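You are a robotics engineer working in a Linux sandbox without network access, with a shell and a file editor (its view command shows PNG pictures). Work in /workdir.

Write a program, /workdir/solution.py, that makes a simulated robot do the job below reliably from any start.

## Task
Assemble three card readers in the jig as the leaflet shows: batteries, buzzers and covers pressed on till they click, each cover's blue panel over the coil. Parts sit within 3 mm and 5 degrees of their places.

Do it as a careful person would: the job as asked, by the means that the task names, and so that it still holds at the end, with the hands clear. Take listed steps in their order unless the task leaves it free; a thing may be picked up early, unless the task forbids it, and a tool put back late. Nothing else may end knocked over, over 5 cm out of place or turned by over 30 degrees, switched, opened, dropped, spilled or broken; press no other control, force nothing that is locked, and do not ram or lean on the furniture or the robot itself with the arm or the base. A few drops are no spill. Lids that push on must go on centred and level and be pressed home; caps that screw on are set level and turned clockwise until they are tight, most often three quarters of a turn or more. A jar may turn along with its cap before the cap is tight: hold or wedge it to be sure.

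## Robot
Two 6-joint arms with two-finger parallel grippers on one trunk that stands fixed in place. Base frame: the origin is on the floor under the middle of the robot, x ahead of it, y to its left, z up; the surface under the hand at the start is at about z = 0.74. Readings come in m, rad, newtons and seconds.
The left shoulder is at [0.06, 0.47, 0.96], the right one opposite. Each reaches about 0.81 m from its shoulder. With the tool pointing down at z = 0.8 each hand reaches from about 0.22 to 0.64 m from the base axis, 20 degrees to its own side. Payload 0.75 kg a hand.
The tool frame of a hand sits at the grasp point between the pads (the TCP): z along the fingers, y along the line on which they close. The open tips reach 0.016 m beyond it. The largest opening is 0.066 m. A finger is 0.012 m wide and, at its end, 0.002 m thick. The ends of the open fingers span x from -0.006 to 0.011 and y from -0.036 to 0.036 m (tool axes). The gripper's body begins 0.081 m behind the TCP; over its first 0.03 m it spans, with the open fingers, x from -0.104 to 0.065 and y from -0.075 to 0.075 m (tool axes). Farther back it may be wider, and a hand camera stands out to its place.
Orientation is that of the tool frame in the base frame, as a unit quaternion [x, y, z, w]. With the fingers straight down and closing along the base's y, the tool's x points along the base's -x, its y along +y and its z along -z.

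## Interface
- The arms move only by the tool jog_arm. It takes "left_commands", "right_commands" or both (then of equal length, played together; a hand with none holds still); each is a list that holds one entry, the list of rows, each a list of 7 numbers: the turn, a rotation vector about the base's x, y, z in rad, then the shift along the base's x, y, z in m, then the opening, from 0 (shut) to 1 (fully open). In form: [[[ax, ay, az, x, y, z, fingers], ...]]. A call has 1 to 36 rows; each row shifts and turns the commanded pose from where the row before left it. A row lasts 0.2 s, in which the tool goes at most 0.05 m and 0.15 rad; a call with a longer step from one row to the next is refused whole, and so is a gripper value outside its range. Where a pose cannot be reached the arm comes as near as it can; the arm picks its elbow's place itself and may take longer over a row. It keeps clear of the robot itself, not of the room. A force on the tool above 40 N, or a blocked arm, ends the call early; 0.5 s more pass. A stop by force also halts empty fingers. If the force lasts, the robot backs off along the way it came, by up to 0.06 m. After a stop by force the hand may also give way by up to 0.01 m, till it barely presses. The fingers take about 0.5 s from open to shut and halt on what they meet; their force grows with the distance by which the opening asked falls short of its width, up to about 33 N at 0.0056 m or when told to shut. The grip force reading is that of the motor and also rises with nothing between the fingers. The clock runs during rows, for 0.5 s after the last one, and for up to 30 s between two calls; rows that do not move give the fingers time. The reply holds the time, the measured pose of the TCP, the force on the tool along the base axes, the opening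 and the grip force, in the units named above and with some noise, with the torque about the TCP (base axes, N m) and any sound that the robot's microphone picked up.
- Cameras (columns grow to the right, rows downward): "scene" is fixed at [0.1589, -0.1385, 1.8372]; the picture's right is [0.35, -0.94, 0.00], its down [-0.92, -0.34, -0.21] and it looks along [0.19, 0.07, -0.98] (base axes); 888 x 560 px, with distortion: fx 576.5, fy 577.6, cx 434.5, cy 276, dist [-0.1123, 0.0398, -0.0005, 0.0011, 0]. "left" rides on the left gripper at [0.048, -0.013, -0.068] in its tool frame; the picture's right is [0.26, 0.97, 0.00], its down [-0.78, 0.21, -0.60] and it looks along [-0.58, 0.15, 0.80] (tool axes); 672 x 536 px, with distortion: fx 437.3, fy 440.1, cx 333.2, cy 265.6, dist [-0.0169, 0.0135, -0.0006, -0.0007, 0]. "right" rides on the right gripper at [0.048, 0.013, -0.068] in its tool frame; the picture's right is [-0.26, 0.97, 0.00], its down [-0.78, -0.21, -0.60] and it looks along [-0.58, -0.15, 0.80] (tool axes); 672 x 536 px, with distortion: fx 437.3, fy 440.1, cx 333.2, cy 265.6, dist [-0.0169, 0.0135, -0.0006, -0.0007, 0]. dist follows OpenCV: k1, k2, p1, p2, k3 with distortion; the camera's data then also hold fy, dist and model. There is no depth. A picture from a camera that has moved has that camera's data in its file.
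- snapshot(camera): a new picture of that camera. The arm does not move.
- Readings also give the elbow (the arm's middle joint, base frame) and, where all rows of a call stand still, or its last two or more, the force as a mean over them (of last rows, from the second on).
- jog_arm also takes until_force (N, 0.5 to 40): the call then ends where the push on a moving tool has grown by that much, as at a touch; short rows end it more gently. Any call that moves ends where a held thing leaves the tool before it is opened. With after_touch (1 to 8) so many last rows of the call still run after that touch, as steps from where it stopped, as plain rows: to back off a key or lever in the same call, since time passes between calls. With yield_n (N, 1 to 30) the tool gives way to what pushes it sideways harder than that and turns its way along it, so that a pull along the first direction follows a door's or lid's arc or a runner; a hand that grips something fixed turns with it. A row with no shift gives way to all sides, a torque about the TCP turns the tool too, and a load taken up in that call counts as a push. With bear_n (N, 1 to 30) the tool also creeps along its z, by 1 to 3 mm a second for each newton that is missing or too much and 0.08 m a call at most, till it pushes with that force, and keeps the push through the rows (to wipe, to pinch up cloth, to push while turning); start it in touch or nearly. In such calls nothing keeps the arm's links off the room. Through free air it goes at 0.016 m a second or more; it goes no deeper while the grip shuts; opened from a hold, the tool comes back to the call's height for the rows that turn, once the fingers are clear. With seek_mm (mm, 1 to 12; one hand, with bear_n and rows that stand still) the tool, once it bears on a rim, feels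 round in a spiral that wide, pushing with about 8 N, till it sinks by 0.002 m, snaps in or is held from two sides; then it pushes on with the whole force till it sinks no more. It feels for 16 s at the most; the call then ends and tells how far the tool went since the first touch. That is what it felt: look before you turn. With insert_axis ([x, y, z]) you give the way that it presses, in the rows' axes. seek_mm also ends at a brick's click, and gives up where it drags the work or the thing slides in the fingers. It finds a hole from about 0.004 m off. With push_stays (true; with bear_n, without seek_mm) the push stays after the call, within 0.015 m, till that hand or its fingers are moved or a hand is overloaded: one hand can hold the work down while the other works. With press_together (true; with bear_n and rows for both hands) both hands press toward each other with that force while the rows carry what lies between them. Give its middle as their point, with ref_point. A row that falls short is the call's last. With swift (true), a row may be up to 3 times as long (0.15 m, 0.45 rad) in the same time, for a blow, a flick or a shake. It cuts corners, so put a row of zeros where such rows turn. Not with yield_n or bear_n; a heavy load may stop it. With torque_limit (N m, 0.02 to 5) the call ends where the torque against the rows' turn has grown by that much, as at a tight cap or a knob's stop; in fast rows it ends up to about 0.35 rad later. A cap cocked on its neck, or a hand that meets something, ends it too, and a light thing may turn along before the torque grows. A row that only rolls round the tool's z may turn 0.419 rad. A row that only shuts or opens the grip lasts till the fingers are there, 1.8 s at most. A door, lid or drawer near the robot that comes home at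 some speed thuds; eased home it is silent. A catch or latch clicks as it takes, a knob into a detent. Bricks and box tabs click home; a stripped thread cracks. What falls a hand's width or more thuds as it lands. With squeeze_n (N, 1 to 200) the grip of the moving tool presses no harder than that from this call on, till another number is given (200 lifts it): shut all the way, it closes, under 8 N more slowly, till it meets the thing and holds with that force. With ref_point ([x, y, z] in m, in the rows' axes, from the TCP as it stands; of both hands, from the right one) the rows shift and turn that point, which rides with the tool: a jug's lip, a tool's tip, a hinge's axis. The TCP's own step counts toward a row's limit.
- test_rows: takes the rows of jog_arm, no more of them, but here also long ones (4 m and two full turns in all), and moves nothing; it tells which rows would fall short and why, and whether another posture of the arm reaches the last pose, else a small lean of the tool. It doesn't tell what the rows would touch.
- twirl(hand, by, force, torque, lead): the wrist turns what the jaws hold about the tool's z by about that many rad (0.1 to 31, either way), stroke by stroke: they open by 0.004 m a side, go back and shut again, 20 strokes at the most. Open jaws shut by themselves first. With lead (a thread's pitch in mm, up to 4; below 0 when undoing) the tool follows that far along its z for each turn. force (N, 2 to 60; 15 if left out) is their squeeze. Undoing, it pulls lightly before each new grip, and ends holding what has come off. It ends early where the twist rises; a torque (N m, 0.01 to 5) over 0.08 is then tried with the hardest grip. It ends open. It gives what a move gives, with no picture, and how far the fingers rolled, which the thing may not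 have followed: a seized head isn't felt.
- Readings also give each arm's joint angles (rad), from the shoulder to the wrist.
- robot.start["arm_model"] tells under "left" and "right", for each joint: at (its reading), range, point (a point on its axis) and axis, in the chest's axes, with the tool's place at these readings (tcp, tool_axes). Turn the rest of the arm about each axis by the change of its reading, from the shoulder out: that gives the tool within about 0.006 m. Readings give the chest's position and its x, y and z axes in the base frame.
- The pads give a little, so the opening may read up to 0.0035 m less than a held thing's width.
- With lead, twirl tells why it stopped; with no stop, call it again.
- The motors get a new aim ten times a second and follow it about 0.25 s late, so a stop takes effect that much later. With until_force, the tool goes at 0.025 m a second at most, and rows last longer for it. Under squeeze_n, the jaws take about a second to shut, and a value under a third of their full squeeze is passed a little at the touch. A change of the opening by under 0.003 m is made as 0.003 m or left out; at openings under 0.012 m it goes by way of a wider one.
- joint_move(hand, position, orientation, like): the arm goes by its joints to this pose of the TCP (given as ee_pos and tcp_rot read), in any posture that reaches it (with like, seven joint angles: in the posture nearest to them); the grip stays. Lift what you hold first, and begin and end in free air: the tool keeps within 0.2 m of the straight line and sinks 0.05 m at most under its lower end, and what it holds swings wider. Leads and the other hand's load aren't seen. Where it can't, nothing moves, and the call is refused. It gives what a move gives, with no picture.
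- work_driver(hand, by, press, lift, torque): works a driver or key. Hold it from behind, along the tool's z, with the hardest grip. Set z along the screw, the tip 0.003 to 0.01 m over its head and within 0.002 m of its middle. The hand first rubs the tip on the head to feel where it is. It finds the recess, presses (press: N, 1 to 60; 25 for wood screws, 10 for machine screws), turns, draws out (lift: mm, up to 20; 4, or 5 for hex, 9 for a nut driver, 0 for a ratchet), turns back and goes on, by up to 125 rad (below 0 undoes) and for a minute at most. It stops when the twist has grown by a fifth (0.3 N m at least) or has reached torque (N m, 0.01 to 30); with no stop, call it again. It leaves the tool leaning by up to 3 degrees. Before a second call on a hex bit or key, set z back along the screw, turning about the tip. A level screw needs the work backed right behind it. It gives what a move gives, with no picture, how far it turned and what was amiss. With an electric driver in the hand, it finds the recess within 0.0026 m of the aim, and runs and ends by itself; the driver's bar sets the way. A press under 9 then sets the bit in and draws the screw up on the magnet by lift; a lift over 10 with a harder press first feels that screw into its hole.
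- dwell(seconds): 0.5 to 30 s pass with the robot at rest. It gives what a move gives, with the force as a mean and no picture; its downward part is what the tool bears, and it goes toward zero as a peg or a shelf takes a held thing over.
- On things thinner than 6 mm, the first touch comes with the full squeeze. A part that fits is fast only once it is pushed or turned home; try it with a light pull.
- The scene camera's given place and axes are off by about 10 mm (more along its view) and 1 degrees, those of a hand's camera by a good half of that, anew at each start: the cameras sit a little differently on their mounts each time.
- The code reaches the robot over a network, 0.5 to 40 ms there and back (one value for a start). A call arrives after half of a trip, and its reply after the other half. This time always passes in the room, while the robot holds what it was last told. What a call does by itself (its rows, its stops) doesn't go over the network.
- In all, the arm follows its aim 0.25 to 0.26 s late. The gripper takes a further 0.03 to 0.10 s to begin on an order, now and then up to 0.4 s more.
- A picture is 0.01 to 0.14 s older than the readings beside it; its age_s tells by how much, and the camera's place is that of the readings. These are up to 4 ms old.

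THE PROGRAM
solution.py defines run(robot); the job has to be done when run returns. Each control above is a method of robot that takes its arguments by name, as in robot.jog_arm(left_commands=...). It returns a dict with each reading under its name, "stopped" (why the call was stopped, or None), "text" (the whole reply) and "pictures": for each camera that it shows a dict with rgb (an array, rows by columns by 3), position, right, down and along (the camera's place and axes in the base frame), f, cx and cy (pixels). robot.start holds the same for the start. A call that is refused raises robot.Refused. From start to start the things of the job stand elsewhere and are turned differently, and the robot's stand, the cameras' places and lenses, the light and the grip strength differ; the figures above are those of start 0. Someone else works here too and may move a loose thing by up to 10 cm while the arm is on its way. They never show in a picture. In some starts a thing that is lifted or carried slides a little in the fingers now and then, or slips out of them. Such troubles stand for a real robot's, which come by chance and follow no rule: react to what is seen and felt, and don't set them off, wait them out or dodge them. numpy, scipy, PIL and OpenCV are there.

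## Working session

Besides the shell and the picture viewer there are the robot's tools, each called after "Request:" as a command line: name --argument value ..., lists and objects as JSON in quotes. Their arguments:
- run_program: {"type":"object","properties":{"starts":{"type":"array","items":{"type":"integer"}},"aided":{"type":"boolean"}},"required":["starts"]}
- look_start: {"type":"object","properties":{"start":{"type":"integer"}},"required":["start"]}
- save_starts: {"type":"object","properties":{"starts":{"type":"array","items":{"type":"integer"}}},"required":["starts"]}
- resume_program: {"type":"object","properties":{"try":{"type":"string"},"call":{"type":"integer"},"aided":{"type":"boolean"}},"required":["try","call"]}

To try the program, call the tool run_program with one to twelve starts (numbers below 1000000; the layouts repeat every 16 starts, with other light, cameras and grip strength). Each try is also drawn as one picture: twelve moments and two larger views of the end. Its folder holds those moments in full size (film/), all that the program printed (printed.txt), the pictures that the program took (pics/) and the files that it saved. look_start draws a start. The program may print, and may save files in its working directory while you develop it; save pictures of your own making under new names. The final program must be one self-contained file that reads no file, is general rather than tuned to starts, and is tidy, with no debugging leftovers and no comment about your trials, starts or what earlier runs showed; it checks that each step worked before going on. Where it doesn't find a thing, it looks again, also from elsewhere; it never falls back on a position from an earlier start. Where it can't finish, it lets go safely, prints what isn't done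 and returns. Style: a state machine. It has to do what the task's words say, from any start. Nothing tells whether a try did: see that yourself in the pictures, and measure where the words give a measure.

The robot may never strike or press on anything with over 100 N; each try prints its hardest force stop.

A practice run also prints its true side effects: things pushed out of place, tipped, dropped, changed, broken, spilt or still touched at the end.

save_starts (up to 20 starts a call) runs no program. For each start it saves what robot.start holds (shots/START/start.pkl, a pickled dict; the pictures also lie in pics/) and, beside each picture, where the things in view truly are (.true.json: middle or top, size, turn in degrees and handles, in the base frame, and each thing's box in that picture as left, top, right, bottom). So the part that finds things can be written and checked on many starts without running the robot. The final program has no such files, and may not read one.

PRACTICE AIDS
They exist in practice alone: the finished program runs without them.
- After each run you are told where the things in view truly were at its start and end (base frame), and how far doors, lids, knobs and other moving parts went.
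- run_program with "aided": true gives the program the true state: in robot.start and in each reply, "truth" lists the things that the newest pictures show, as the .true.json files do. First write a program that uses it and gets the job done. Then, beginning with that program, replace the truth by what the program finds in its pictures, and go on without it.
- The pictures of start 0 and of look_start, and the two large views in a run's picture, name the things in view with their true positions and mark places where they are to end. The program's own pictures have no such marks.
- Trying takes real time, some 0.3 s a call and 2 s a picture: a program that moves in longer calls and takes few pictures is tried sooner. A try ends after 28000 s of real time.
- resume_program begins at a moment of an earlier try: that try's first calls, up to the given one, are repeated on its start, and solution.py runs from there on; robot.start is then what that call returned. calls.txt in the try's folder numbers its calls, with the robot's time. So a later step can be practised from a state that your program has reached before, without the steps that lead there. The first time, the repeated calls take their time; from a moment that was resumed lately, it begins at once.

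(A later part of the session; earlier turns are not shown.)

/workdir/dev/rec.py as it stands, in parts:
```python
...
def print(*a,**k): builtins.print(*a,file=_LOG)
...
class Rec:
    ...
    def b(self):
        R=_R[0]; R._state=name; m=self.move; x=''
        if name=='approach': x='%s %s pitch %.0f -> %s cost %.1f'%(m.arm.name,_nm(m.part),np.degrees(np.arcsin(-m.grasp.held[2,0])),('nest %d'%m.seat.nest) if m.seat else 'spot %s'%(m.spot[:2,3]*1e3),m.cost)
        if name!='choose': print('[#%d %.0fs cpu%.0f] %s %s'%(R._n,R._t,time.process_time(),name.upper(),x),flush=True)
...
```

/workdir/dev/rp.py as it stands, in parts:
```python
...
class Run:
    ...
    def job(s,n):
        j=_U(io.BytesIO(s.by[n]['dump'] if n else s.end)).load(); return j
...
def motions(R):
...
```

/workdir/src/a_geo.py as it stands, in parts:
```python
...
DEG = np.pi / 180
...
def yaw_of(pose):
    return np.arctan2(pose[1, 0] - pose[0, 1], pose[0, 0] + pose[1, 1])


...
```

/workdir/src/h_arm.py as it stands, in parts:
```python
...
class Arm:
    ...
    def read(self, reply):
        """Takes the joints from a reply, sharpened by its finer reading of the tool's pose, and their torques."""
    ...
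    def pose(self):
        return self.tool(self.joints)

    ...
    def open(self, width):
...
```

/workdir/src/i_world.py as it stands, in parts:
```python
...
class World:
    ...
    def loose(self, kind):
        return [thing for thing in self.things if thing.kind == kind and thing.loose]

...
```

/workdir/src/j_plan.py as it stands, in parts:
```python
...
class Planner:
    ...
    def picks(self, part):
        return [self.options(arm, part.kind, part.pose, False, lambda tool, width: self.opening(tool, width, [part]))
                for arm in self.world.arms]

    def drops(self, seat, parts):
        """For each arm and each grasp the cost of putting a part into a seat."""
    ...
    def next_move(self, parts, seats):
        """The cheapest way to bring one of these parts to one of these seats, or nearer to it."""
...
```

```bash
cd /workdir && cat > dev/u1.py <<'EOF'
exec(open('/workdir/dev/rp.py').read())
R=Run('015_start12')
for n in (720,783,790,797):
    r=R.by[n]['reply']; print(n,r['right_ee_pos'],r['right_force'],r['right_torque'],r['right_joint angles'])
M={m['n']:m for m in motions(R)}
print(M[720]['path'][24:]); print(M[783]['path'][:10])
R=Run('015_start7')
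for n in (492,512,R.snaps[-1]):
    j=R.job(n); w=j.world; P=Planner(w); b=w.loose('battery')[0]; print(b.pose[:3,3],yaw_of(b.pose)/DEG,'leaf',w.leaflet.pose[:3,3],yaw_of(w.leaflet.pose)/DEG,w.leaflet.doubt)
    pk=P.picks(b); print([np.sort(c)[:4] for c,_ in pk]); seat=[s for s in j.seats if not s.done][0]; d=P.drops(seat,[b]); print(np.sort(d,1)[:,:4], [np.min(c+x) for (c,_),x in zip(pk,d)])
    print(P.next_move([b],[seat]))
EOF
python3 dev/u1.py
```

```text
720 [0.5847, -0.4899, 0.8341] [-13.6, 0.0, 3.7] [-0.19, -3.04, 0.0] [-0.052, 0.766, 0.0, 1.15, 0.038, 1.267, -0.185]
783 [0.5664, -0.4868, 0.8576] [-10.7, 0.2, 5.2] [-0.1, -3.11, 0.06] [-0.037, 0.812, 0.0, 0.997, 0.01, 1.553, -0.166]
790 [0.5672, -0.4865, 0.8619] [-6.6, 0.2, 4.6] [-0.1, -2.13, 0.05] [-0.037, 0.803, 0.0, 0.998, 0.012, 1.552, -0.164]
797 [0.5674, -0.4862, 0.8613] [-6.6, -0.4, 4.7] [-0.03, -2.89, 0.08] [-0.035, 0.803, 0.0, 1.0, 0.005, 1.55, -0.164]
[[ 0.002  0.466  1.448  0.043  1.235 -0.372]
 [-0.026  0.475  1.435  0.043  1.24  -0.275]
 [-0.054  0.484  1.421  0.044  1.245 -0.178]
 [-0.052  0.588  1.315  0.043  1.248 -0.177]
 [-0.05   0.692  1.209  0.042  1.25  -0.177]
 [-0.049  0.796  1.102  0.042  1.253 -0.176]
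 [-0.047  0.9    0.996  0.041  1.255 -0.175]
 [-0.047  0.9    0.996  0.041  1.255 -0.175]
 [-0.047  0.9    0.996  0.041  1.255 -0.175]]
[[-0.038  0.671  1.152  0.012  1.504 -0.163]
 [-0.037  0.759  1.039  0.012  1.529 -0.164]
 [-0.037  0.847  0.927  0.012  1.554 -0.165]
 [-0.036  0.935  0.814  0.012  1.579 -0.166]
 [-0.036  1.023  0.701  0.012  1.604 -0.167]
 [-0.035  1.11   0.588  0.012  1.629 -0.168]
 [-0.035  1.11   0.588  0.012  1.629 -0.168]
 [-0.035  1.11   0.588  0.012  1.629 -0.168]]
[ 0.636 -0.402  0.74 ] 70.33520083875298 leaf [ 0.682 -0.161  0.74 ] -92.805285578973 0.035
[array([inf, inf, inf, inf]), array([inf, inf, inf, inf])]
[[0.907 1.644 1.646 1.931]
 [0.115 0.184 0.184 0.232]] [np.float64(inf), np.float64(inf)]
None
[ 0.636 -0.402  0.74 ] 70.50769526278013 leaf [ 0.678 -0.161  0.74 ] -89.63845386718587 0.03499695672096378
[array([inf, inf, inf, inf]), array([inf, inf, inf, inf])]
[[0.917 1.66  1.686 1.941]
 [0.115 0.184 0.184 0.23 ]] [np.float64(inf), np.float64(inf)]
None
[ 0.635 -0.402  0.74 ] 70.52942467725316 leaf [ 0.678 -0.161  0.74 ] -88.6918743153522 0.03499261362093421
[array([inf, inf, inf, inf]), array([inf, inf, inf, inf])]
[[0.927 1.675 1.719 1.94 ]
 [0.115 0.184 0.184 0.23 ]] [np.float64(inf), np.float64(inf)]
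None
```

```bash
cd /workdir; wc -l src/*.py; ls; ls dev
```

```text
    99 src/a_geo.py
   123 src/b_shape.py
    89 src/c_parts.py
   137 src/d_view.py
    60 src/e_kin.py
   132 src/f_find.py
   196 src/g_fit.py
   253 src/h_arm.py
   244 src/i_world.py
   416 src/j_plan.py
   376 src/k_job.py
  2125 total
build.py
dev
pics
pl
runs
shots
solution.py
src
start0
v
base0.py
base1.py
c1.py
c2.py
cal1.pkl
cal14.pkl
cal6.pkl
ch.pkl
col.py
d1.py
e1.py
e2.py
e3.py
e4.py
e5.py
edge.pkl
f1.py
f2.py
f3.py
f4.py
f5.py
f6.py
fing.pkl
fing2.pkl
j1.py
j2.py
j3.py
k1.py
k2.py
k3.py
k4.py
k5.py
k6.py
k7.py
kin0.py
l1.py
m1.py
m2.py
m3.py
m4.py
meas_007_start1.pkl
meas_007_start8.pkl
mont.py
mot12.pkl
n1.py
n2.py
n3.py
n4.py
n5.py
p1.py
p2.py
parts.pkl
q1.py
q2.py
q3.py
q4.py
q5.py
q6.py
r1.py
r10.py
r2.py
r3.py
r4.py
r5.py
r6.py
r7.py
r8.py
r9.py
rec.py
rp.py
s1.py
s2.py
s3.py
s4.py
s5.py
simarm.py
sub.py
t1.py
tools.py
trial.py
u1.py
w1.py
x1.py
x2.py
x3.py
x4.py
x5.py
```

```bash
cd /workdir; cat src/a_geo.py src/b_shape.py src/c_parts.py
```

```text
import cv2
import numpy as np
from scipy.spatial.transform import Rotation

MM = 0.001
DEG = np.pi / 180
TABLE_Z = 0.74
UP = np.array([0.0, 0.0, 1.0])


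# ---------------------------------------------------------------- geometry

def spin(vector):
    return cv2.Rodrigues(np.array(vector, float))[0]


def rot_x(angle):
    return spin([angle, 0, 0])


def rot_y(angle):
    return spin([0, angle, 0])


def rot_z(angle):
    return spin([0, 0, angle])


def turn_of(matrix):
    return Rotation.from_matrix(matrix[:3, :3]).as_rotvec()


def frame(position=(0, 0, 0), rotation=None):
    pose = np.eye(4)
    pose[:3, 3] = position
    if rotation is not None:
        pose[:3, :3] = rotation
    return pose


def adjoint(pose):
    """Takes a small step (shift, turn) from the pose's own frame to its parent's."""
    rotation = pose[:3, :3]
    return np.block([[rotation, np.cross(pose[:3, 3], rotation.T).T], [np.zeros((3, 3)), rotation]])


def inv(pose):
    return frame(-pose[:3, :3].T @ pose[:3, 3], pose[:3, :3].T)


def carry(pose, points):
    return np.asarray(points) @ pose[:3, :3].T + pose[:3, 3]


def step(six):
    return frame(six[:3], spin(six[3:]))


def six_of(pose):
    return np.r_[pose[:3, 3], turn_of(pose)]


def pose_error(pose, goal):
    """The shift and the turn, in the parent's axes, that take a pose to a goal."""
    return np.r_[goal[:3, 3] - pose[:3, 3], turn_of(goal[:3, :3] @ pose[:3, :3].T)]


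def shifted(pose, shift):
    return frame(pose[:3, 3] + shift, pose[:3, :3])


def levelled(pose):
    return frame(pose[:3, 3], rot_z(yaw_of(pose)))


def spread_of(shift, turn):
    """Six standard deviations from millimetres and degrees, each given as one number or three."""
    return np.r_[np.broadcast_to(shift, 3) * MM, np.broadcast_to(turn, 3) * DEG]


def yaw_of(pose):
    return np.arctan2(pose[1, 0] - pose[0, 1], pose[0, 0] + pose[1, 1])


def tilt_of(pose):
    return np.arccos(np.clip(pose[2, 2], -1, 1))


def wrap(angle, period=2 * np.pi):
    return (angle + period / 2) % period - period / 2


def norm(vector):
    return np.linalg.norm(vector, axis=-1)


def unit(vector):
    return vector / np.maximum(norm(vector), 1e-12)[..., None]


# ------------------------------------------------------------------ shapes

PAINTS = {
    'table': (170, 142, 118), 'grey': (152, 152, 158), 'gold': (175, 140, 60), 'white': (225, 222, 220),
    'navy': (62, 80, 135), 'blue': (72, 115, 180), 'sky': (115, 175, 222), 'yellow': (215, 190, 45),
    'green': (155, 170, 110), 'pale': (185, 192, 165), 'black': (48, 46, 48), 'finger': (48, 46, 46),
    'mat': (48, 45, 58), 'shade': (120, 120, 126),
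}
PAINT_INDEX = {name: i for i, name in enumerate(PAINTS)}
PAINT_RGB = np.array(list(PAINTS.values()), float)


def rect(x0, x1, y0, y1):
    return np.array([[x0, y0], [x1, y0], [x1, y1], [x0, y1]], float)


def rounded(x0, x1, y0, y1, radius, steps=4):
    centres = rect(x0 + radius, x1 - radius, y0 + radius, y1 - radius)
    angles = np.pi * (1 + np.arange(4)[:, None] / 2 + np.linspace(0, 0.5, steps + 1))
    return (centres[:, None] + radius * np.stack([np.cos(angles), np.sin(angles)], -1)).reshape(-1, 2)


def circle(x, y, radius, steps=24):
    angles = np.arange(steps) * 2 * np.pi / steps
    return np.c_[x + radius * np.cos(angles), y + radius * np.sin(angles)]


class Shape:
    """A union of convex prisms, given in mm, with the edges that a camera can see."""

    def __init__(self):
        self.planes, self.paints, self.edges, self.sides, self.corners = [], [], [], [], []

    def prism(self, paint, outline, z0, z1, top=None, edges=True, flat=False):
        count = len(outline)
        low = np.c_[outline, np.full(count, z0)] * MM
        high = np.c_[outline if top is None else top, np.full(count, z1)] * MM
        low_next, high_next = np.roll(low, -1, 0), np.roll(high, -1, 0)
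        walls = unit(np.cross(low_next - low + high_next - high, high - low))
        self.planes.append(np.vstack([np.c_[walls, (walls * low).sum(1)], [*UP, z1 * MM], [*-UP, -z0 * MM]]))
        self.paints.append(PAINT_INDEX[paint])
        self.corners.append(np.vstack([low, high]))
        if edges:
            ups = np.tile(UP, (count, 1))
            self.edges.append(np.stack([high, high_next], 1))
            self.sides.append(np.stack([walls, ups], 1))
            if not flat:
                self.edges += [np.stack([low, low_next], 1), np.stack([low, high], 1)]
                self.sides += [np.stack([walls, -ups], 1), np.stack([walls, np.roll(walls, 1, 0)], 1)]
        return self

    def box(self, paint, x0, x1, y0, y1, z0, z1):
        return self.prism(paint, rect(*sorted((x0, x1)), *sorted((y0, y1))), z0, z1)

    def wall(self, paint, x0, x1, y0, y1, z0, z1, slope, cuts):
        """A box whose top `slope` mm are drawn in by `cuts` on its four sides."""
        outer = np.array([x0, x1, y0, y1], float)
        inner = outer + np.array(cuts) * np.sign([x1 - x0, x0 - x1, y1 - y0, y0 - y1])
        outlines = [rect(*sorted(o[:2]), *sorted(o[2:])) for o in (outer, inner)]
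        return self.prism(paint, outlines[0], z0, z1 - slope).prism(paint, outlines[0], z1 - slope, z1, outlines[1])

    def mark(self, paint, outline, z):
        return self.prism(paint, outline, z - 0.02, z + 0.03, flat=True)

    def done(self):
        self.starts = np.cumsum([0] + [len(p) for p in self.planes[:-1]])
        self.solid_of = np.repeat(np.arange(len(self.planes)), [len(p) for p in self.planes])
        self.planes = np.vstack(self.planes).astype(np.float32)
        self.paints = np.array(self.paints)
        self.edges, self.sides = np.vstack(self.edges), np.vstack(self.sides)
        corners = np.vstack(self.corners)
        self.low, self.high = corners.min(0), corners.max(0)
        self.middle, self.radius = (self.low + self.high) / 2, norm(self.high - self.low) / 2
        return self

    def distance(self, points, enough=0.02):
        """The least distance of some points from the shape, below zero inside it; never too great."""
        outside = norm(points - np.clip(points, self.low, self.high))
        near = points[outside < enough]
        if len(near) == 0:
            return outside.min()
        heights = self.planes[:, :3] @ near.T - self.planes[:, 3:]
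        return min(np.maximum.reduceat(heights, self.starts).min(), enough)

    def cast(self, origin, rays):
        """Depth, paint and normal of the first hit of each ray; the depth is infinite at a miss."""
        depth, paint, normal = np.full(len(rays), np.inf), np.zeros(len(rays), int), np.zeros((len(rays), 3))
        with np.errstate(divide='ignore', invalid='ignore'):
            a, b = (self.low - origin) / rays, (self.high - origin) / rays
            near = np.flatnonzero(np.minimum(a, b).max(1) <= np.maximum(a, b).min(1))
            if len(near) == 0:
                return depth, paint, normal
            rate = self.planes[:, :3] @ rays[near].T.astype(np.float32)
            reach = (self.planes[:, 3] - self.planes[:, :3] @ origin).astype(np.float32)[:, None] / rate
        entering = np.where(rate < 0, reach, np.float32(-9))
        leaving = np.where(rate >= 0, reach, np.float32(9))
        ends = np.r_[self.starts[1:], len(self.planes)]
        enter = np.array([entering[a:b].max(0) for a, b in zip(self.starts, ends)])
        leave = np.array([leaving[a:b].min(0) for a, b in zip(self.starts, ends)])
        enter[~((enter <= leave) & (leave > 0))] = np.inf
        solid = enter.argmin(0)
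        entering[self.solid_of[:, None] != solid] = -99
        depth[near] = np.maximum(enter.min(0), 0)
        paint[near] = self.paints[solid]
        normal[near] = self.planes[entering.argmax(0), :3]
        return depth, paint, normal

    def outline(self, eye, spacing):
        """Edge numbers and fractions along them of points on the creases and silhouettes seen from `eye`."""
        facing = np.einsum('esk,ek->es', self.sides, eye - self.edges.mean(1)) > 0
        crease = (self.sides[:, 0] * self.sides[:, 1]).sum(1) < np.cos(25 * DEG)
        shown = np.flatnonzero((facing[:, 0] != facing[:, 1]) | (facing.all(1) & crease))
        lengths = norm(self.edges[shown, 1] - self.edges[shown, 0])
        counts = np.diff(np.floor(np.r_[0, np.cumsum(lengths)] / spacing)).astype(int)
        edge = np.repeat(shown, counts)
        rank = np.arange(len(edge)) - np.repeat(np.cumsum(counts) - counts, counts)
        return edge, (rank + 0.5) / np.repeat(counts, counts)

    def along(self, edge, fraction):
        start, span = self.edges[edge, 0], self.edges[edge, 1] - self.edges[edge, 0]
        return start + fraction[:, None] * span, unit(span)


# Part frames: x to the right, y toward the coil end, z up from the underside; mm.

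NEST_PITCH = 90
PAD_TOP = 17


def jig_shape():
    shape = Shape().wall('blue', -135, 135, -75, 75, 0, 12, 1, (1, 1, 1, 1))
    for x in (-NEST_PITCH, 0, NEST_PITCH):
        shape.box('white', x - 20, x + 20, -46, 46, 12, PAD_TOP)
        shape.wall('yellow', x - 5, x + 5, -61.9, -49.9, 12, 23, 2.5, (1.5,) * 4)
        for a in (-1, 1):
            for b in (-1, 1):
                shape.wall('white', x + a * 27.6, x + a * 32.6, b * 40, b * 61.6, 12, 23, 2.8, (1.7,) * 4)
                shape.wall('white', x + a * 14, x + a * 32.6, b * 56.6, b * 61.6, 12, 23, 2.8, (1.7,) * 4)
    return shape.done()


def chassis_shape():
    shape, rim = Shape(), rounded(-27, 27, -56, 56, 4)
    shape.prism('grey', np.vstack([[[-27, -49], [27, -49]], rim[10:]]), 0.3, 8.9)
    shape.prism('grey', np.vstack([rim[:5], [[-6.1, -56], [-6.1, -49], [-27, -49]]]), 0.3, 8.9)
    shape.prism('grey', np.vstack([rim[5:10], [[27, -49], [6.1, -49], [6.1, -56]]]), 0.3, 8.9)
    shape.box('grey', -15.85, 15.85, -1.85, 45.9, 8.9, 11.9)
    tall, low = (8.9, 18, 1.7, (0.95,) * 4), (8.9, 13.9, 1.5, (0.72,) * 4)
    shape.wall('grey', -24.4, 24.4, 50.65, 53.4, *tall).wall('grey', -24.4, -21.65, 38, 53.4, *tall)
    shape.wall('grey', 11.65, 24.4, 34.65, 53.4, *tall)
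    for k in (-1, 1):
        shape.wall('grey', k * 21.65, k * 24.4, -9.4, 2.85, *tall).wall('grey', k * 10.1, k * 24.4, -9.4, -6.65, *tall)
        shape.wall('grey', -12.5 + k * 9.6, -12.5 + k * 11.7, -48.8, -11.4, *low)
        shape.wall('grey', -24.2, -0.8, -30.1 + k * 16.6, -30.1 + k * 18.7, *low)
        shape.wall('grey', k * 12.15, k * 24.4, -53.4, -50.4, 8.9, 14.4, 1.5, (0.9,) * 4)
        shape.mark('gold', rect(-15.5, -9.5, -32.1 + k * 11, -28.1 + k * 11), 8.9)
    shape.prism('grey', circle(12.5, -32.05, 10.85), 8.9, 14.1).mark('shade', circle(12.5, -32.05, 8.4), 14.1)
    return shape.done()


def board_shape():
    def oval(a, b):
        ring = circle(0, 0, 1)
        return np.sign(ring) * np.abs(ring) ** 0.78 * [a, b] + [-4.75, 14.35]

    shape = Shape()
    for paint, z0, z1 in (('black', 0, 2.6), ('green', 2.6, 4.4)):
        shape.box(paint, -21, 21, -28, 12, z0, z1).box(paint, -21, 11.05, 12, 28, z0, z1)
    shape.prism('black', oval(13.35, 10.25), 4.4, 10.3).mark('pale', oval(10.15, 7.1), 10.3)
    shape.box('black', -12.2, -3.45, -18.4, -9.5, 4.4, 6.2).box('black', 9.5, 16.45, -0.5, 4.5, 4.4, 5.7)
    return shape.box('black', 7.2, 12.9, -20.9, -16.9, 4.4, 5.8).done()


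def battery_shape():
    body = rect(-9, 9, -16, 16)
    return Shape().prism('sky', rect(-7.8, 7.8, -14.8, 14.8), 0, 1.45, body).prism('sky', body, 1.45, 14).done()


def buzzer_shape():
    shape = Shape().prism('black', circle(0, 0, 7, 32), 0, 1.5, circle(0, 0, 8, 32))
    return shape.prism('black', circle(0, 0, 8, 32), 1.5, 14).mark('gold', circle(0, 0, 1.7, 12), 14).done()


def cover_shape():
    shape = Shape().prism('white', rounded(-27, 27, -56, 56, 4), 0.2, 21)
    shape.mark('navy', rounded(-21.9, 21.9, 11.35, 51.2, 3.9), 21)
    for y in (-26, -30, -34, -38):
        shape.mark('black', rect(6.05, 19.05, y - 0.6, y + 0.6), 21)
    return shape.done()


def leaflet_shape():
    return Shape().prism('white', rect(-210, 210, -60, -55), 0.5, 295, rect(-210, 210, 19, 24)).done()


def finger_section(opening, back):
    """The outline of one finger, `back` mm behind its tip, in the tool's frame."""
    return rect(-1.53 - 0.36 * back, 8.5 + 0.2 * back, opening / 2 + 0.1 * back, opening / 2 + 1.67 + 0.43 * back)


def fingers_shape(opening):
    shape = Shape()
    for side in (1, -1):
        tip, middle, root = ((finger_section(opening / MM, back) * [1, side])[::side] for back in (0, 46, 66))
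        shape.prism('finger', middle, -30, 16, tip).prism('finger', root, -50, -30, middle, edges=False)
    return shape.done()


SHAPES = {'jig': jig_shape(), 'leaflet': leaflet_shape(), 'chassis': chassis_shape(), 'board': board_shape(),
          'battery': battery_shape(), 'buzzer': buzzer_shape(), 'cover': cover_shape()}
```

```bash
cd /workdir; cat src/d_view.py src/e_kin.py src/f_find.py
```

```text
# ------------------------------------------------------------------ vision

CONTRAST = np.array([[0.33, 0.34, 0.33], [0.9, 0.0, -0.9], [-0.6, 1.2, -0.6]], np.float32)


class View:
    """A picture with its lens. `pose` is the camera's frame (right, down, along) in the base frame."""

    def __init__(self, picture):
        self.rgb = np.ascontiguousarray(picture['rgb'])
        self.size = np.array(self.rgb.shape[1::-1])
        self.focal = np.array([picture['f'], picture.get('fy', picture['f'])])
        self.centre = np.array([picture['cx'], picture['cy']])
        self.dist = np.array(picture.get('dist', np.zeros(5)), float)
        axes = np.array([picture['right'], picture['down'], picture['along']]).T
        self.given = frame(picture['position'], Rotation.from_matrix(axes).as_matrix())
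        self.pose = self.given
        smooth = cv2.GaussianBlur(self.rgb.astype(np.float32), (0, 0), 0.7)
        self.tones = smooth @ CONTRAST.T * np.float32(130 / max(np.percentile(smooth[::4, ::4].mean(2), 70), 40))

    def pixels(self, points):
        """Pixels of points given in the camera's frame."""
        flat = np.clip(points[..., :2] / np.maximum(points[..., 2:], 1e-4), -1.3, 1.3)
        x, y = flat[..., 0], flat[..., 1]
        k1, k2, p1, p2, k3 = self.dist
        r2 = x * x + y * y
        gain = 1 + r2 * (k1 + r2 * (k2 + r2 * k3))
        bent = np.stack([x * gain + 2 * p1 * x * y + p2 * (r2 + 2 * x * x),
                         y * gain + p1 * (r2 + 2 * y * y) + 2 * p2 * x * y], -1)
        return bent * self.focal + self.centre

    def rays(self, pixels):
        """Rays of unit depth through pixels, in the camera's frame."""
        lens = np.array([[self.focal[0], 0, self.centre[0]], [0, self.focal[1], self.centre[1]], [0, 0, 1]])
        flat = cv2.undistortPoints(np.array(pixels, float).reshape(-1, 1, 2), lens, self.dist)[:, 0]
        return np.c_[flat, np.ones(len(flat))]

    def inside(self, pixels, border=0):
        return ((pixels >= border) & (pixels <= self.size - 1 - border)).all(-1)

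    def on_plane(self, pixels, z):
        rays = self.rays(pixels) @ self.pose[:3, :3].T
        return self.pose[:3, 3] + rays * ((z - self.pose[2, 3]) / np.minimum(rays[:, 2], -1e-3))[:, None]


def first_hits(scene, rays):
    """Casts camera rays into a scene: a list of (shape, its pose in the camera's frame)."""
    depth, paint = np.full(len(rays), np.inf), np.zeros(len(rays), int)
    normal, owner = np.zeros((len(rays), 3)), np.full(len(rays), -1)
    for number, (shape, pose) in enumerate(scene):
        d, p, n = shape.cast(inv(pose)[:3, 3], rays @ pose[:3, :3])
        closer = d < depth
        depth[closer], paint[closer], owner[closer] = d[closer], p[closer], number
        normal[closer] = n[closer] @ pose[:3, :3].T
    return depth, paint, normal, owner


class Outline:
    """Points on the visible edges of one shape of a scene, with the change of tone expected across each."""

    def __init__(self, view, scene, number, pitch=6.0, margin=5.0):
        shape, pose = scene[number]
        eye = inv(pose)[:3, 3]
        distance = max(norm(np.clip(eye, shape.low, shape.high) - eye), 0.05)
        edge, fraction = shape.outline(eye, pitch * distance / view.focal[0])
        points, tangents = shape.along(edge, fraction)
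        seen = carry(pose, points)
        keep = (seen[:, 2] > 0.015) & view.inside(view.pixels(seen), 4)
        edge, fraction, points, tangents, seen = (a[keep] for a in (edge, fraction, points, tangents, seen))
        across = np.c_[self.normals(view, pose, points, tangents) / view.focal, np.zeros(len(points))]
        rays = seen / seen[:, 2:]
        hits = first_hits(scene, np.vstack([rays - 0.6 * across, rays + 0.6 * across]))
        depth, paint, normal, owner = (a.reshape(2, len(points), *a.shape[1:]) for a in hits)
        up = view.pose[2, :3]
        normal[owner < 0] = up
        tone = PAINT_RGB[paint] * (0.74 + 0.26 * (normal @ up))[..., None]
        with np.errstate(invalid='ignore'):
            drop = np.nan_to_num(depth - depth.min(0), posinf=1.0)
        tone *= np.where(drop > 0.002, 0.88, 1.0)[..., None]
        change = (tone[1] - tone[0]) @ CONTRAST.T
        slack = 0.0006 + 0.006 * seen[:, 2]
        keep = (depth.min(0) > seen[:, 2] - 2 * slack) & (norm(change) > 8)
        keep &= ((owner == number) & (np.abs(depth - seen[:, 2]) < 2 * slack)).any(0)
        others = [item for k, item in enumerate(scene) if k != number]
        if others and margin:
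            for offset in ((1, 0), (-1, 0), (0, 1), (0, -1)):
                near = first_hits(others, rays[keep] + np.r_[margin * np.array(offset) / view.focal, 0])[0]
                keep[keep] = near > seen[keep, 2] - 0.004
        self.edge, self.fraction = edge[keep], fraction[keep]
        self.points, self.tangents, self.change = points[keep], tangents[keep], change[keep]
        self.open_air = (owner < 0).any(0)[keep]

    @staticmethod
    def normals(view, pose, points, tangents):
        way = unit(view.pixels(carry(pose, points + 1e-4 * tangents)) - view.pixels(carry(pose, points)))
        return np.c_[way[:, 1], -way[:, 0]]

    def responses(self, view, pose, reach):
        """How well the picture shows each edge at whole pixel offsets across it."""
        pixels = view.pixels(carry(pose, self.points))
        normals = self.normals(view, pose, self.points, self.tangents)
        offsets = np.arange(-reach - 2, reach + 3)
        grid = pixels[:, None] + offsets[:, None] * normals[:, None]
        sideways = np.c_[-normals[:, 1], normals[:, 0]][:, None]
        profile = sum(cv2.remap(view.tones, (grid + k * sideways).astype(np.float32), None, cv2.INTER_LINEAR,
                                borderMode=cv2.BORDER_REPLICATE) for k in (-1.5, 0, 1.5)) / 3
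        slope = (profile[:, 2:] - profile[:, :-2]) / 2
        agreement = (slope * unit(self.change)[:, None]).sum(-1)
        response = np.maximum(agreement, 0) * np.sqrt(np.maximum(agreement, 0) / (norm(slope) + 1e-6))
        return pixels, normals, response

    def match(self, view, pose, reach):
        """The nearest fitting edge of the picture for each point: pixels, normals and weights."""
        if len(self.points) == 0:
            return np.zeros((0, 2)), np.zeros((0, 2)), np.zeros(0)
        pixels, normals, response = self.responses(view, pose, reach)
        before, here, after = response[:, :-2], response[:, 1:-1], response[:, 2:]
        offsets = np.arange(-reach, reach + 1)
        expected = np.clip(0.22 * norm(self.change), 4, 25)[:, None]
        merit = np.minimum(here / expected, 1 + 0.15 * here / expected) * ((here >= before) & (here > after))
        best = (merit * np.exp(-0.5 * (offsets / (0.8 * reach)) ** 2)).argmax(1)
        rows = np.arange(len(best))
        a, b, c = before[rows, best], here[rows, best], after[rows, best]
        offset = offsets[best] + np.clip(0.5 * (a - c) / np.minimum(a - 2 * b + c, -1e-6), -0.5, 0.5)
        weight = np.clip((b - 1.5) / 8, 0, 1) * np.clip(merit[rows, best] * 2 - 0.3, 0, 1)
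        return pixels + offset[:, None] * normals, normals, weight


def edge_terms(view, pose, points, found, normals):
    """Distances in pixels from projected points to their edges, and their rates for a step in the shape's frame."""
    seen = carry(pose, points)
    miss = ((view.pixels(seen) - found) * normals).sum(1)
    pull = normals * view.focal / seen[:, 2:]
    pull = np.c_[pull, -(pull * seen[:, :2]).sum(1) / seen[:, 2]] @ pose[:3, :3]
    return miss, np.c_[pull, np.cross(points, pull)]



# -------------------------------------------------------------- kinematics

UPPER_ARM = np.array([0.0596, 0.0, 0.3])
FOREARM, HAND_LENGTH = 0.3, 0.1997
UPPER_LENGTH, UPPER_BEND = norm(UPPER_ARM), np.arctan2(UPPER_ARM[0], UPPER_ARM[2])
JOINT_SLOTS = [0, 1, 3, 4, 5, 6]
JOINT_SIGNS = {'left': np.array([-1, 1, 1, -1, 1, -1]), 'right': np.ones(6)}
JOINT_LOW = np.array([-3.0, -1.75, 0.44, -2.9, 0.3, -2.98])
JOINT_HIGH = np.array([3.0, 1.195, 2.7, 2.9, 2.13, 2.98])
AIM_LOW = np.array([-3.04, -1.79, 0.28, -2.94, 0.15, -3.04])
AIM_HIGH = np.array([3.04, 1.218, 2.76, 2.96, 2.19, 3.04])


class Kinematics:
    """One arm: waist, shoulder, elbow and a spherical wrist."""

    def __init__(self, shoulder):
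        self.shoulder = np.array(shoulder, float)

    def links(self, joints):
        """The tool's pose, and a point on and the direction of each joint's axis."""
        waist = rot_z(joints[0])
        upper, fore = waist @ rot_y(joints[1]), waist @ rot_y(joints[1] + joints[2])
        hand = fore @ rot_z(joints[3]) @ rot_y(joints[4])
        elbow = self.shoulder + upper @ UPPER_ARM
        wrist = elbow + FOREARM * fore[:, 2]
        tool = frame(wrist + HAND_LENGTH * hand[:, 2], hand @ rot_z(joints[5]))
        points = np.array([self.shoulder, self.shoulder, elbow, wrist, wrist, wrist])
        return tool, points, np.array([UP, waist[:, 1], waist[:, 1], fore[:, 2], hand[:, 1], hand[:, 2]])

    def tool(self, joints):
        return self.links(joints)[0]

    def jacobian(self, joints, point=None):
        """Velocity of a point that rides with the tool, and the tool's spin, per joint; base axes."""
        tool, points, axes = self.links(joints)
        return np.vstack([np.cross(axes, (tool[:3, 3] if point is None else point) - points).T, axes.T])

    def solve(self, poses):
        """The joints for one pose of the tool or many, elbow up; out of reach, the elbow is straight."""
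        reach = poses[..., :3, 3] - HAND_LENGTH * poses[..., :3, 2] - self.shoulder
        waist = np.arctan2(reach[..., 1], reach[..., 0])
        cosine = (norm(reach) ** 2 - UPPER_LENGTH ** 2 - FOREARM ** 2) / (2 * UPPER_LENGTH * FOREARM)
        bend = np.arccos(np.clip(cosine, -1, 1))
        lean = np.arctan2(norm(reach[..., :2]), reach[..., 2])
        lean = lean - np.arctan2(FOREARM * np.sin(bend), UPPER_LENGTH + FOREARM * np.cos(bend))
        around, down = waist[..., None], (lean + bend)[..., None]
        outward = np.cos(around) * poses[..., 0, :3] + np.sin(around) * poses[..., 1, :3]
        y = np.cos(around) * poses[..., 1, :3] - np.sin(around) * poses[..., 0, :3]
        x = np.cos(down) * outward - np.sin(down) * poses[..., 2, :3]
        z = np.sin(down) * outward + np.cos(down) * poses[..., 2, :3]
        return np.stack([waist, lean - UPPER_BEND, bend + UPPER_BEND, np.arctan2(y[..., 2], x[..., 2]),
                         np.arccos(np.clip(z[..., 2], -1, 1)), np.arctan2(z[..., 1], -z[..., 0])], -1)


def hand_down(yaw=0.0, pitch=0.0, roll=0.0):
    """Fingers down and the camera toward -x; leaned so that they point toward +x by `pitch`, then rolled and turned."""
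    return rot_z(yaw) @ rot_x(roll) @ rot_y(np.pi - pitch)


# Lightness, redness and blueness as log ratios to the bench's colour: means, then spreads.
COLOURS = {
    'table': ((-0.08, 0.0, 0.0), (0.25, 0.05, 0.06)),
    'grey': ((-0.12, -0.14, 0.19), (0.28, 0.04, 0.05)),
    'white': ((0.36, -0.12, 0.14), (0.14, 0.04, 0.05)),
    'navy': ((-0.5, -0.36, 0.6), (0.25, 0.08, 0.10)),
    'blue': ((-0.2, -0.5, 0.53), (0.25, 0.08, 0.09)),
    'sky': ((0.15, -0.52, 0.39), (0.22, 0.09, 0.07)),
    'yellow': ((0.1, 0.02, -0.7), (0.35, 0.08, 0.3)),
    'green': ((0.1, -0.19, -0.14), (0.3, 0.06, 0.11)),
    'black': ((-1.0, -0.1, 0.17), (0.3, 0.07, 0.12)),
}
LOOKS_LIKE = {'grey': ['grey'], 'shade': ['grey'], 'white': ['white', 'grey'], 'gold': ['yellow', 'table'],
              'navy': ['navy', 'blue'], 'blue': ['blue', 'navy'], 'sky': ['sky'], 'yellow': ['yellow'],
              'green': ['green'], 'pale': ['green'], 'black': ['black']}
KEY_PAINT = {'jig': 'blue', 'chassis': 'grey', 'board': 'green', 'battery': 'sky', 'buzzer': 'black', 'cover': 'white'}
CELL = {'jig': 4 * MM, 'chassis': 2 * MM, 'board': 1.5 * MM, 'battery': MM, 'buzzer': MM, 'cover': 2 * MM}


def colour_features(rgb):
    logs = np.log(cv2.GaussianBlur(rgb.astype(np.float32), (0, 0), 1.1) + 6)
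    return np.dstack([logs[..., 1], logs[..., 0] - logs[..., 1], logs[..., 2] - logs[..., 1]])


def bench_colour(features, known=None):
    light, red, blue = features[::3, ::3].reshape(-1, 3).T
    wood = (red - blue > 0.17) & (red - blue < 0.7) & (red > 0.03) & (blue < -0.03) & (light > 4.2)
    if wood.mean() < (0.002 if known is None else 0.12):
        return np.array([4.9, 0.14, -0.17]) if known is None else known
    return np.array([np.percentile(light[wood], 60), np.median(red[wood]), np.median(blue[wood])])


def colour_chances(features, bench):
    """For each colour class a map of how likely each pixel belongs to it."""
    relative = features - bench.astype(np.float32)
    odds = {}
    for name, (mean, spread) in COLOURS.items():
        square = cv2.transform(((relative - np.float32(mean)) / np.float32(spread)) ** 2, np.ones((1, 3), np.float32))
        odds[name] = (1 + square / 8) ** -5.5 / np.float32(np.prod(spread))
    total = sum(odds.values()) + np.float32(0.3)
    return {name: value / total for name, value in odds.items()}


def fill_shape(image, shape, pose, to_pixels, values=None):
    """Paints the solids of a shape into an image, from the lowest up."""
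    points = carry(pose, np.vstack(shape.corners))
    bounds = np.cumsum([0] + [len(c) for c in shape.corners])
    pixels = np.round(np.clip(to_pixels(points), -3000, 3000) * 8).astype(np.int32)
    for k in np.argsort(np.maximum.reduceat(points[:, 2], bounds[:-1]), kind='stable'):
        hull = cv2.convexHull(pixels[bounds[k]:bounds[k + 1]])
        cv2.fillConvexPoly(image, hull, 1 if values is None else int(values[k]), 8, 3)
    return image


class Plan:
    """A picture's colour classes, laid out on a level plane."""

    def __init__(self, view, low, high, z, cell):
        self.view, self.low, self.z, self.cell = view, np.array(low), z, cell
        xs, ys = (np.arange(a, b, cell) for a, b in zip(low, high))
        points = carry(inv(view.pose), np.dstack([*np.meshgrid(xs, ys), np.full((len(ys), len(xs)), z)]))
        self.grid = view.pixels(points).astype(np.float32)
        self.shown = (self.lay(view.clear, 0) > 0.9) & (points[..., 2] > 0.02)
        self.maps = {}

    def lay(self, image, outside):
        return cv2.remap(image, self.grid, None, cv2.INTER_LINEAR, borderValue=outside)

    def chance(self, classes):
        """+1 where the picture shows one of these classes, -1 where it shows another, 0 where it is hidden."""
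        key = tuple(classes)
        if key not in self.maps:
            chance = sum(self.view.chances[name] * weight for name, weight in zip(classes, (1, 0.7)))
            self.maps[key] = (2 * self.lay(chance, 0) - 1) * self.shown
        return self.maps[key]

    def stencil(self, shape, pose, grounds):
        """The parts of a shape's picture on this plane, centred on its origin: (classes, mask) pairs."""
        eye, edge = self.view.pose[:3, 3], max(2, round(0.005 / self.cell))

        def to_cells(points):
            flat = eye + (points - eye) * ((self.z - eye[2]) / np.minimum(points[:, 2:] - eye[2], -0.01))
            return (flat[:, :2] - pose[:2, 3]) / self.cell

        half = int(min(np.abs(to_cells(carry(pose, np.vstack(shape.corners)))).max(), 70)) + edge + 2
        image = np.zeros((2 * half + 1,) * 2, np.uint8)
        fill_shape(image, shape, pose, lambda points: to_cells(points) + half, shape.paints + 1)
        body = (image > 0).astype(np.uint8)
        ring = cv2.dilate(body, np.ones((2 * edge + 1,) * 2, np.uint8)) > body
        groups = {}
        for name, classes in LOOKS_LIKE.items():
            groups[tuple(classes)] = groups.get(tuple(classes), False) | (image == PAINT_INDEX[name] + 1)
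        return [(classes, mask) for classes, mask in groups.items() if mask.any()] + [(grounds, ring)], half

    def scores(self, shape, pose, grounds, box):
        """How well the shape, turned as in `pose`, fits with its origin on each cell of a box of the plane."""
        parts, half = self.stencil(shape, pose, grounds)
        total, weights = 0, 0
        for classes, mask in parts:
            padded = np.pad(self.chance(classes), half)[box[1]:box[3] + 2 * half, box[0]:box[2] + 2 * half]
            weight = mask.sum() ** 0.6
            total = total + weight / mask.sum() * cv2.matchTemplate(padded, mask.astype(np.float32), cv2.TM_CCORR)
            weights += weight
        return total / weights


def candidates(view, kind, low, high, rest, yaws, grounds=('table',), least=0.25):
    """Poses in an area, best first, at which the picture's colours fit a part that lies as `rest` says."""
    shape, cell = SHAPES[kind], CELL[kind]
    top = carry(rest, np.vstack(shape.corners))[:, 2]
    size = np.sort(shape.high - shape.low)
    plan = Plan(view, np.array(low) - size[2] / 2, np.array(high) + size[2] / 2, (top.min() + 2 * top.max()) / 3, cell)
    width = int(0.7 * size[1] / cell) | 1
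    dense = cv2.blur(np.maximum(plan.chance(LOOKS_LIKE[KEY_PAINT[kind]]), 0), (width, width))
    count, _, boxes, centres = cv2.connectedComponentsWithStats((dense > 0.25).astype(np.uint8))
    found = []
    for (x, y, w, h, _), centre in zip(boxes[1:], centres[1:]):
        box = [max(x - width, 0), max(y - width, 0), min(x + w + width, dense.shape[1]),
               min(y + h + width, dense.shape[0])]
        turned = [frame(np.r_[plan.low + centre * cell, 0], rot_z(yaw)) @ rest for yaw in yaws]
        scores = np.array([plan.scores(shape, pose, grounds, box) for pose in turned])
        for _ in range(3):
            k, row, column = np.unravel_index(scores.argmax(), scores.shape)
            if scores[k, row, column] < least:
                break
            place = plan.low + (np.array([column, row]) + box[:2]) * cell
            if np.all((place > low) & (place < high)):
                found.append((scores[k, row, column], frame(np.r_[place, rest[2, 3]], turned[k][:3, :3])))
            scores[:, max(row - width, 0):row + width + 1, max(column - width, 0):column + width + 1] = -1
    return sorted(found, key=lambda item: -item[0])
```

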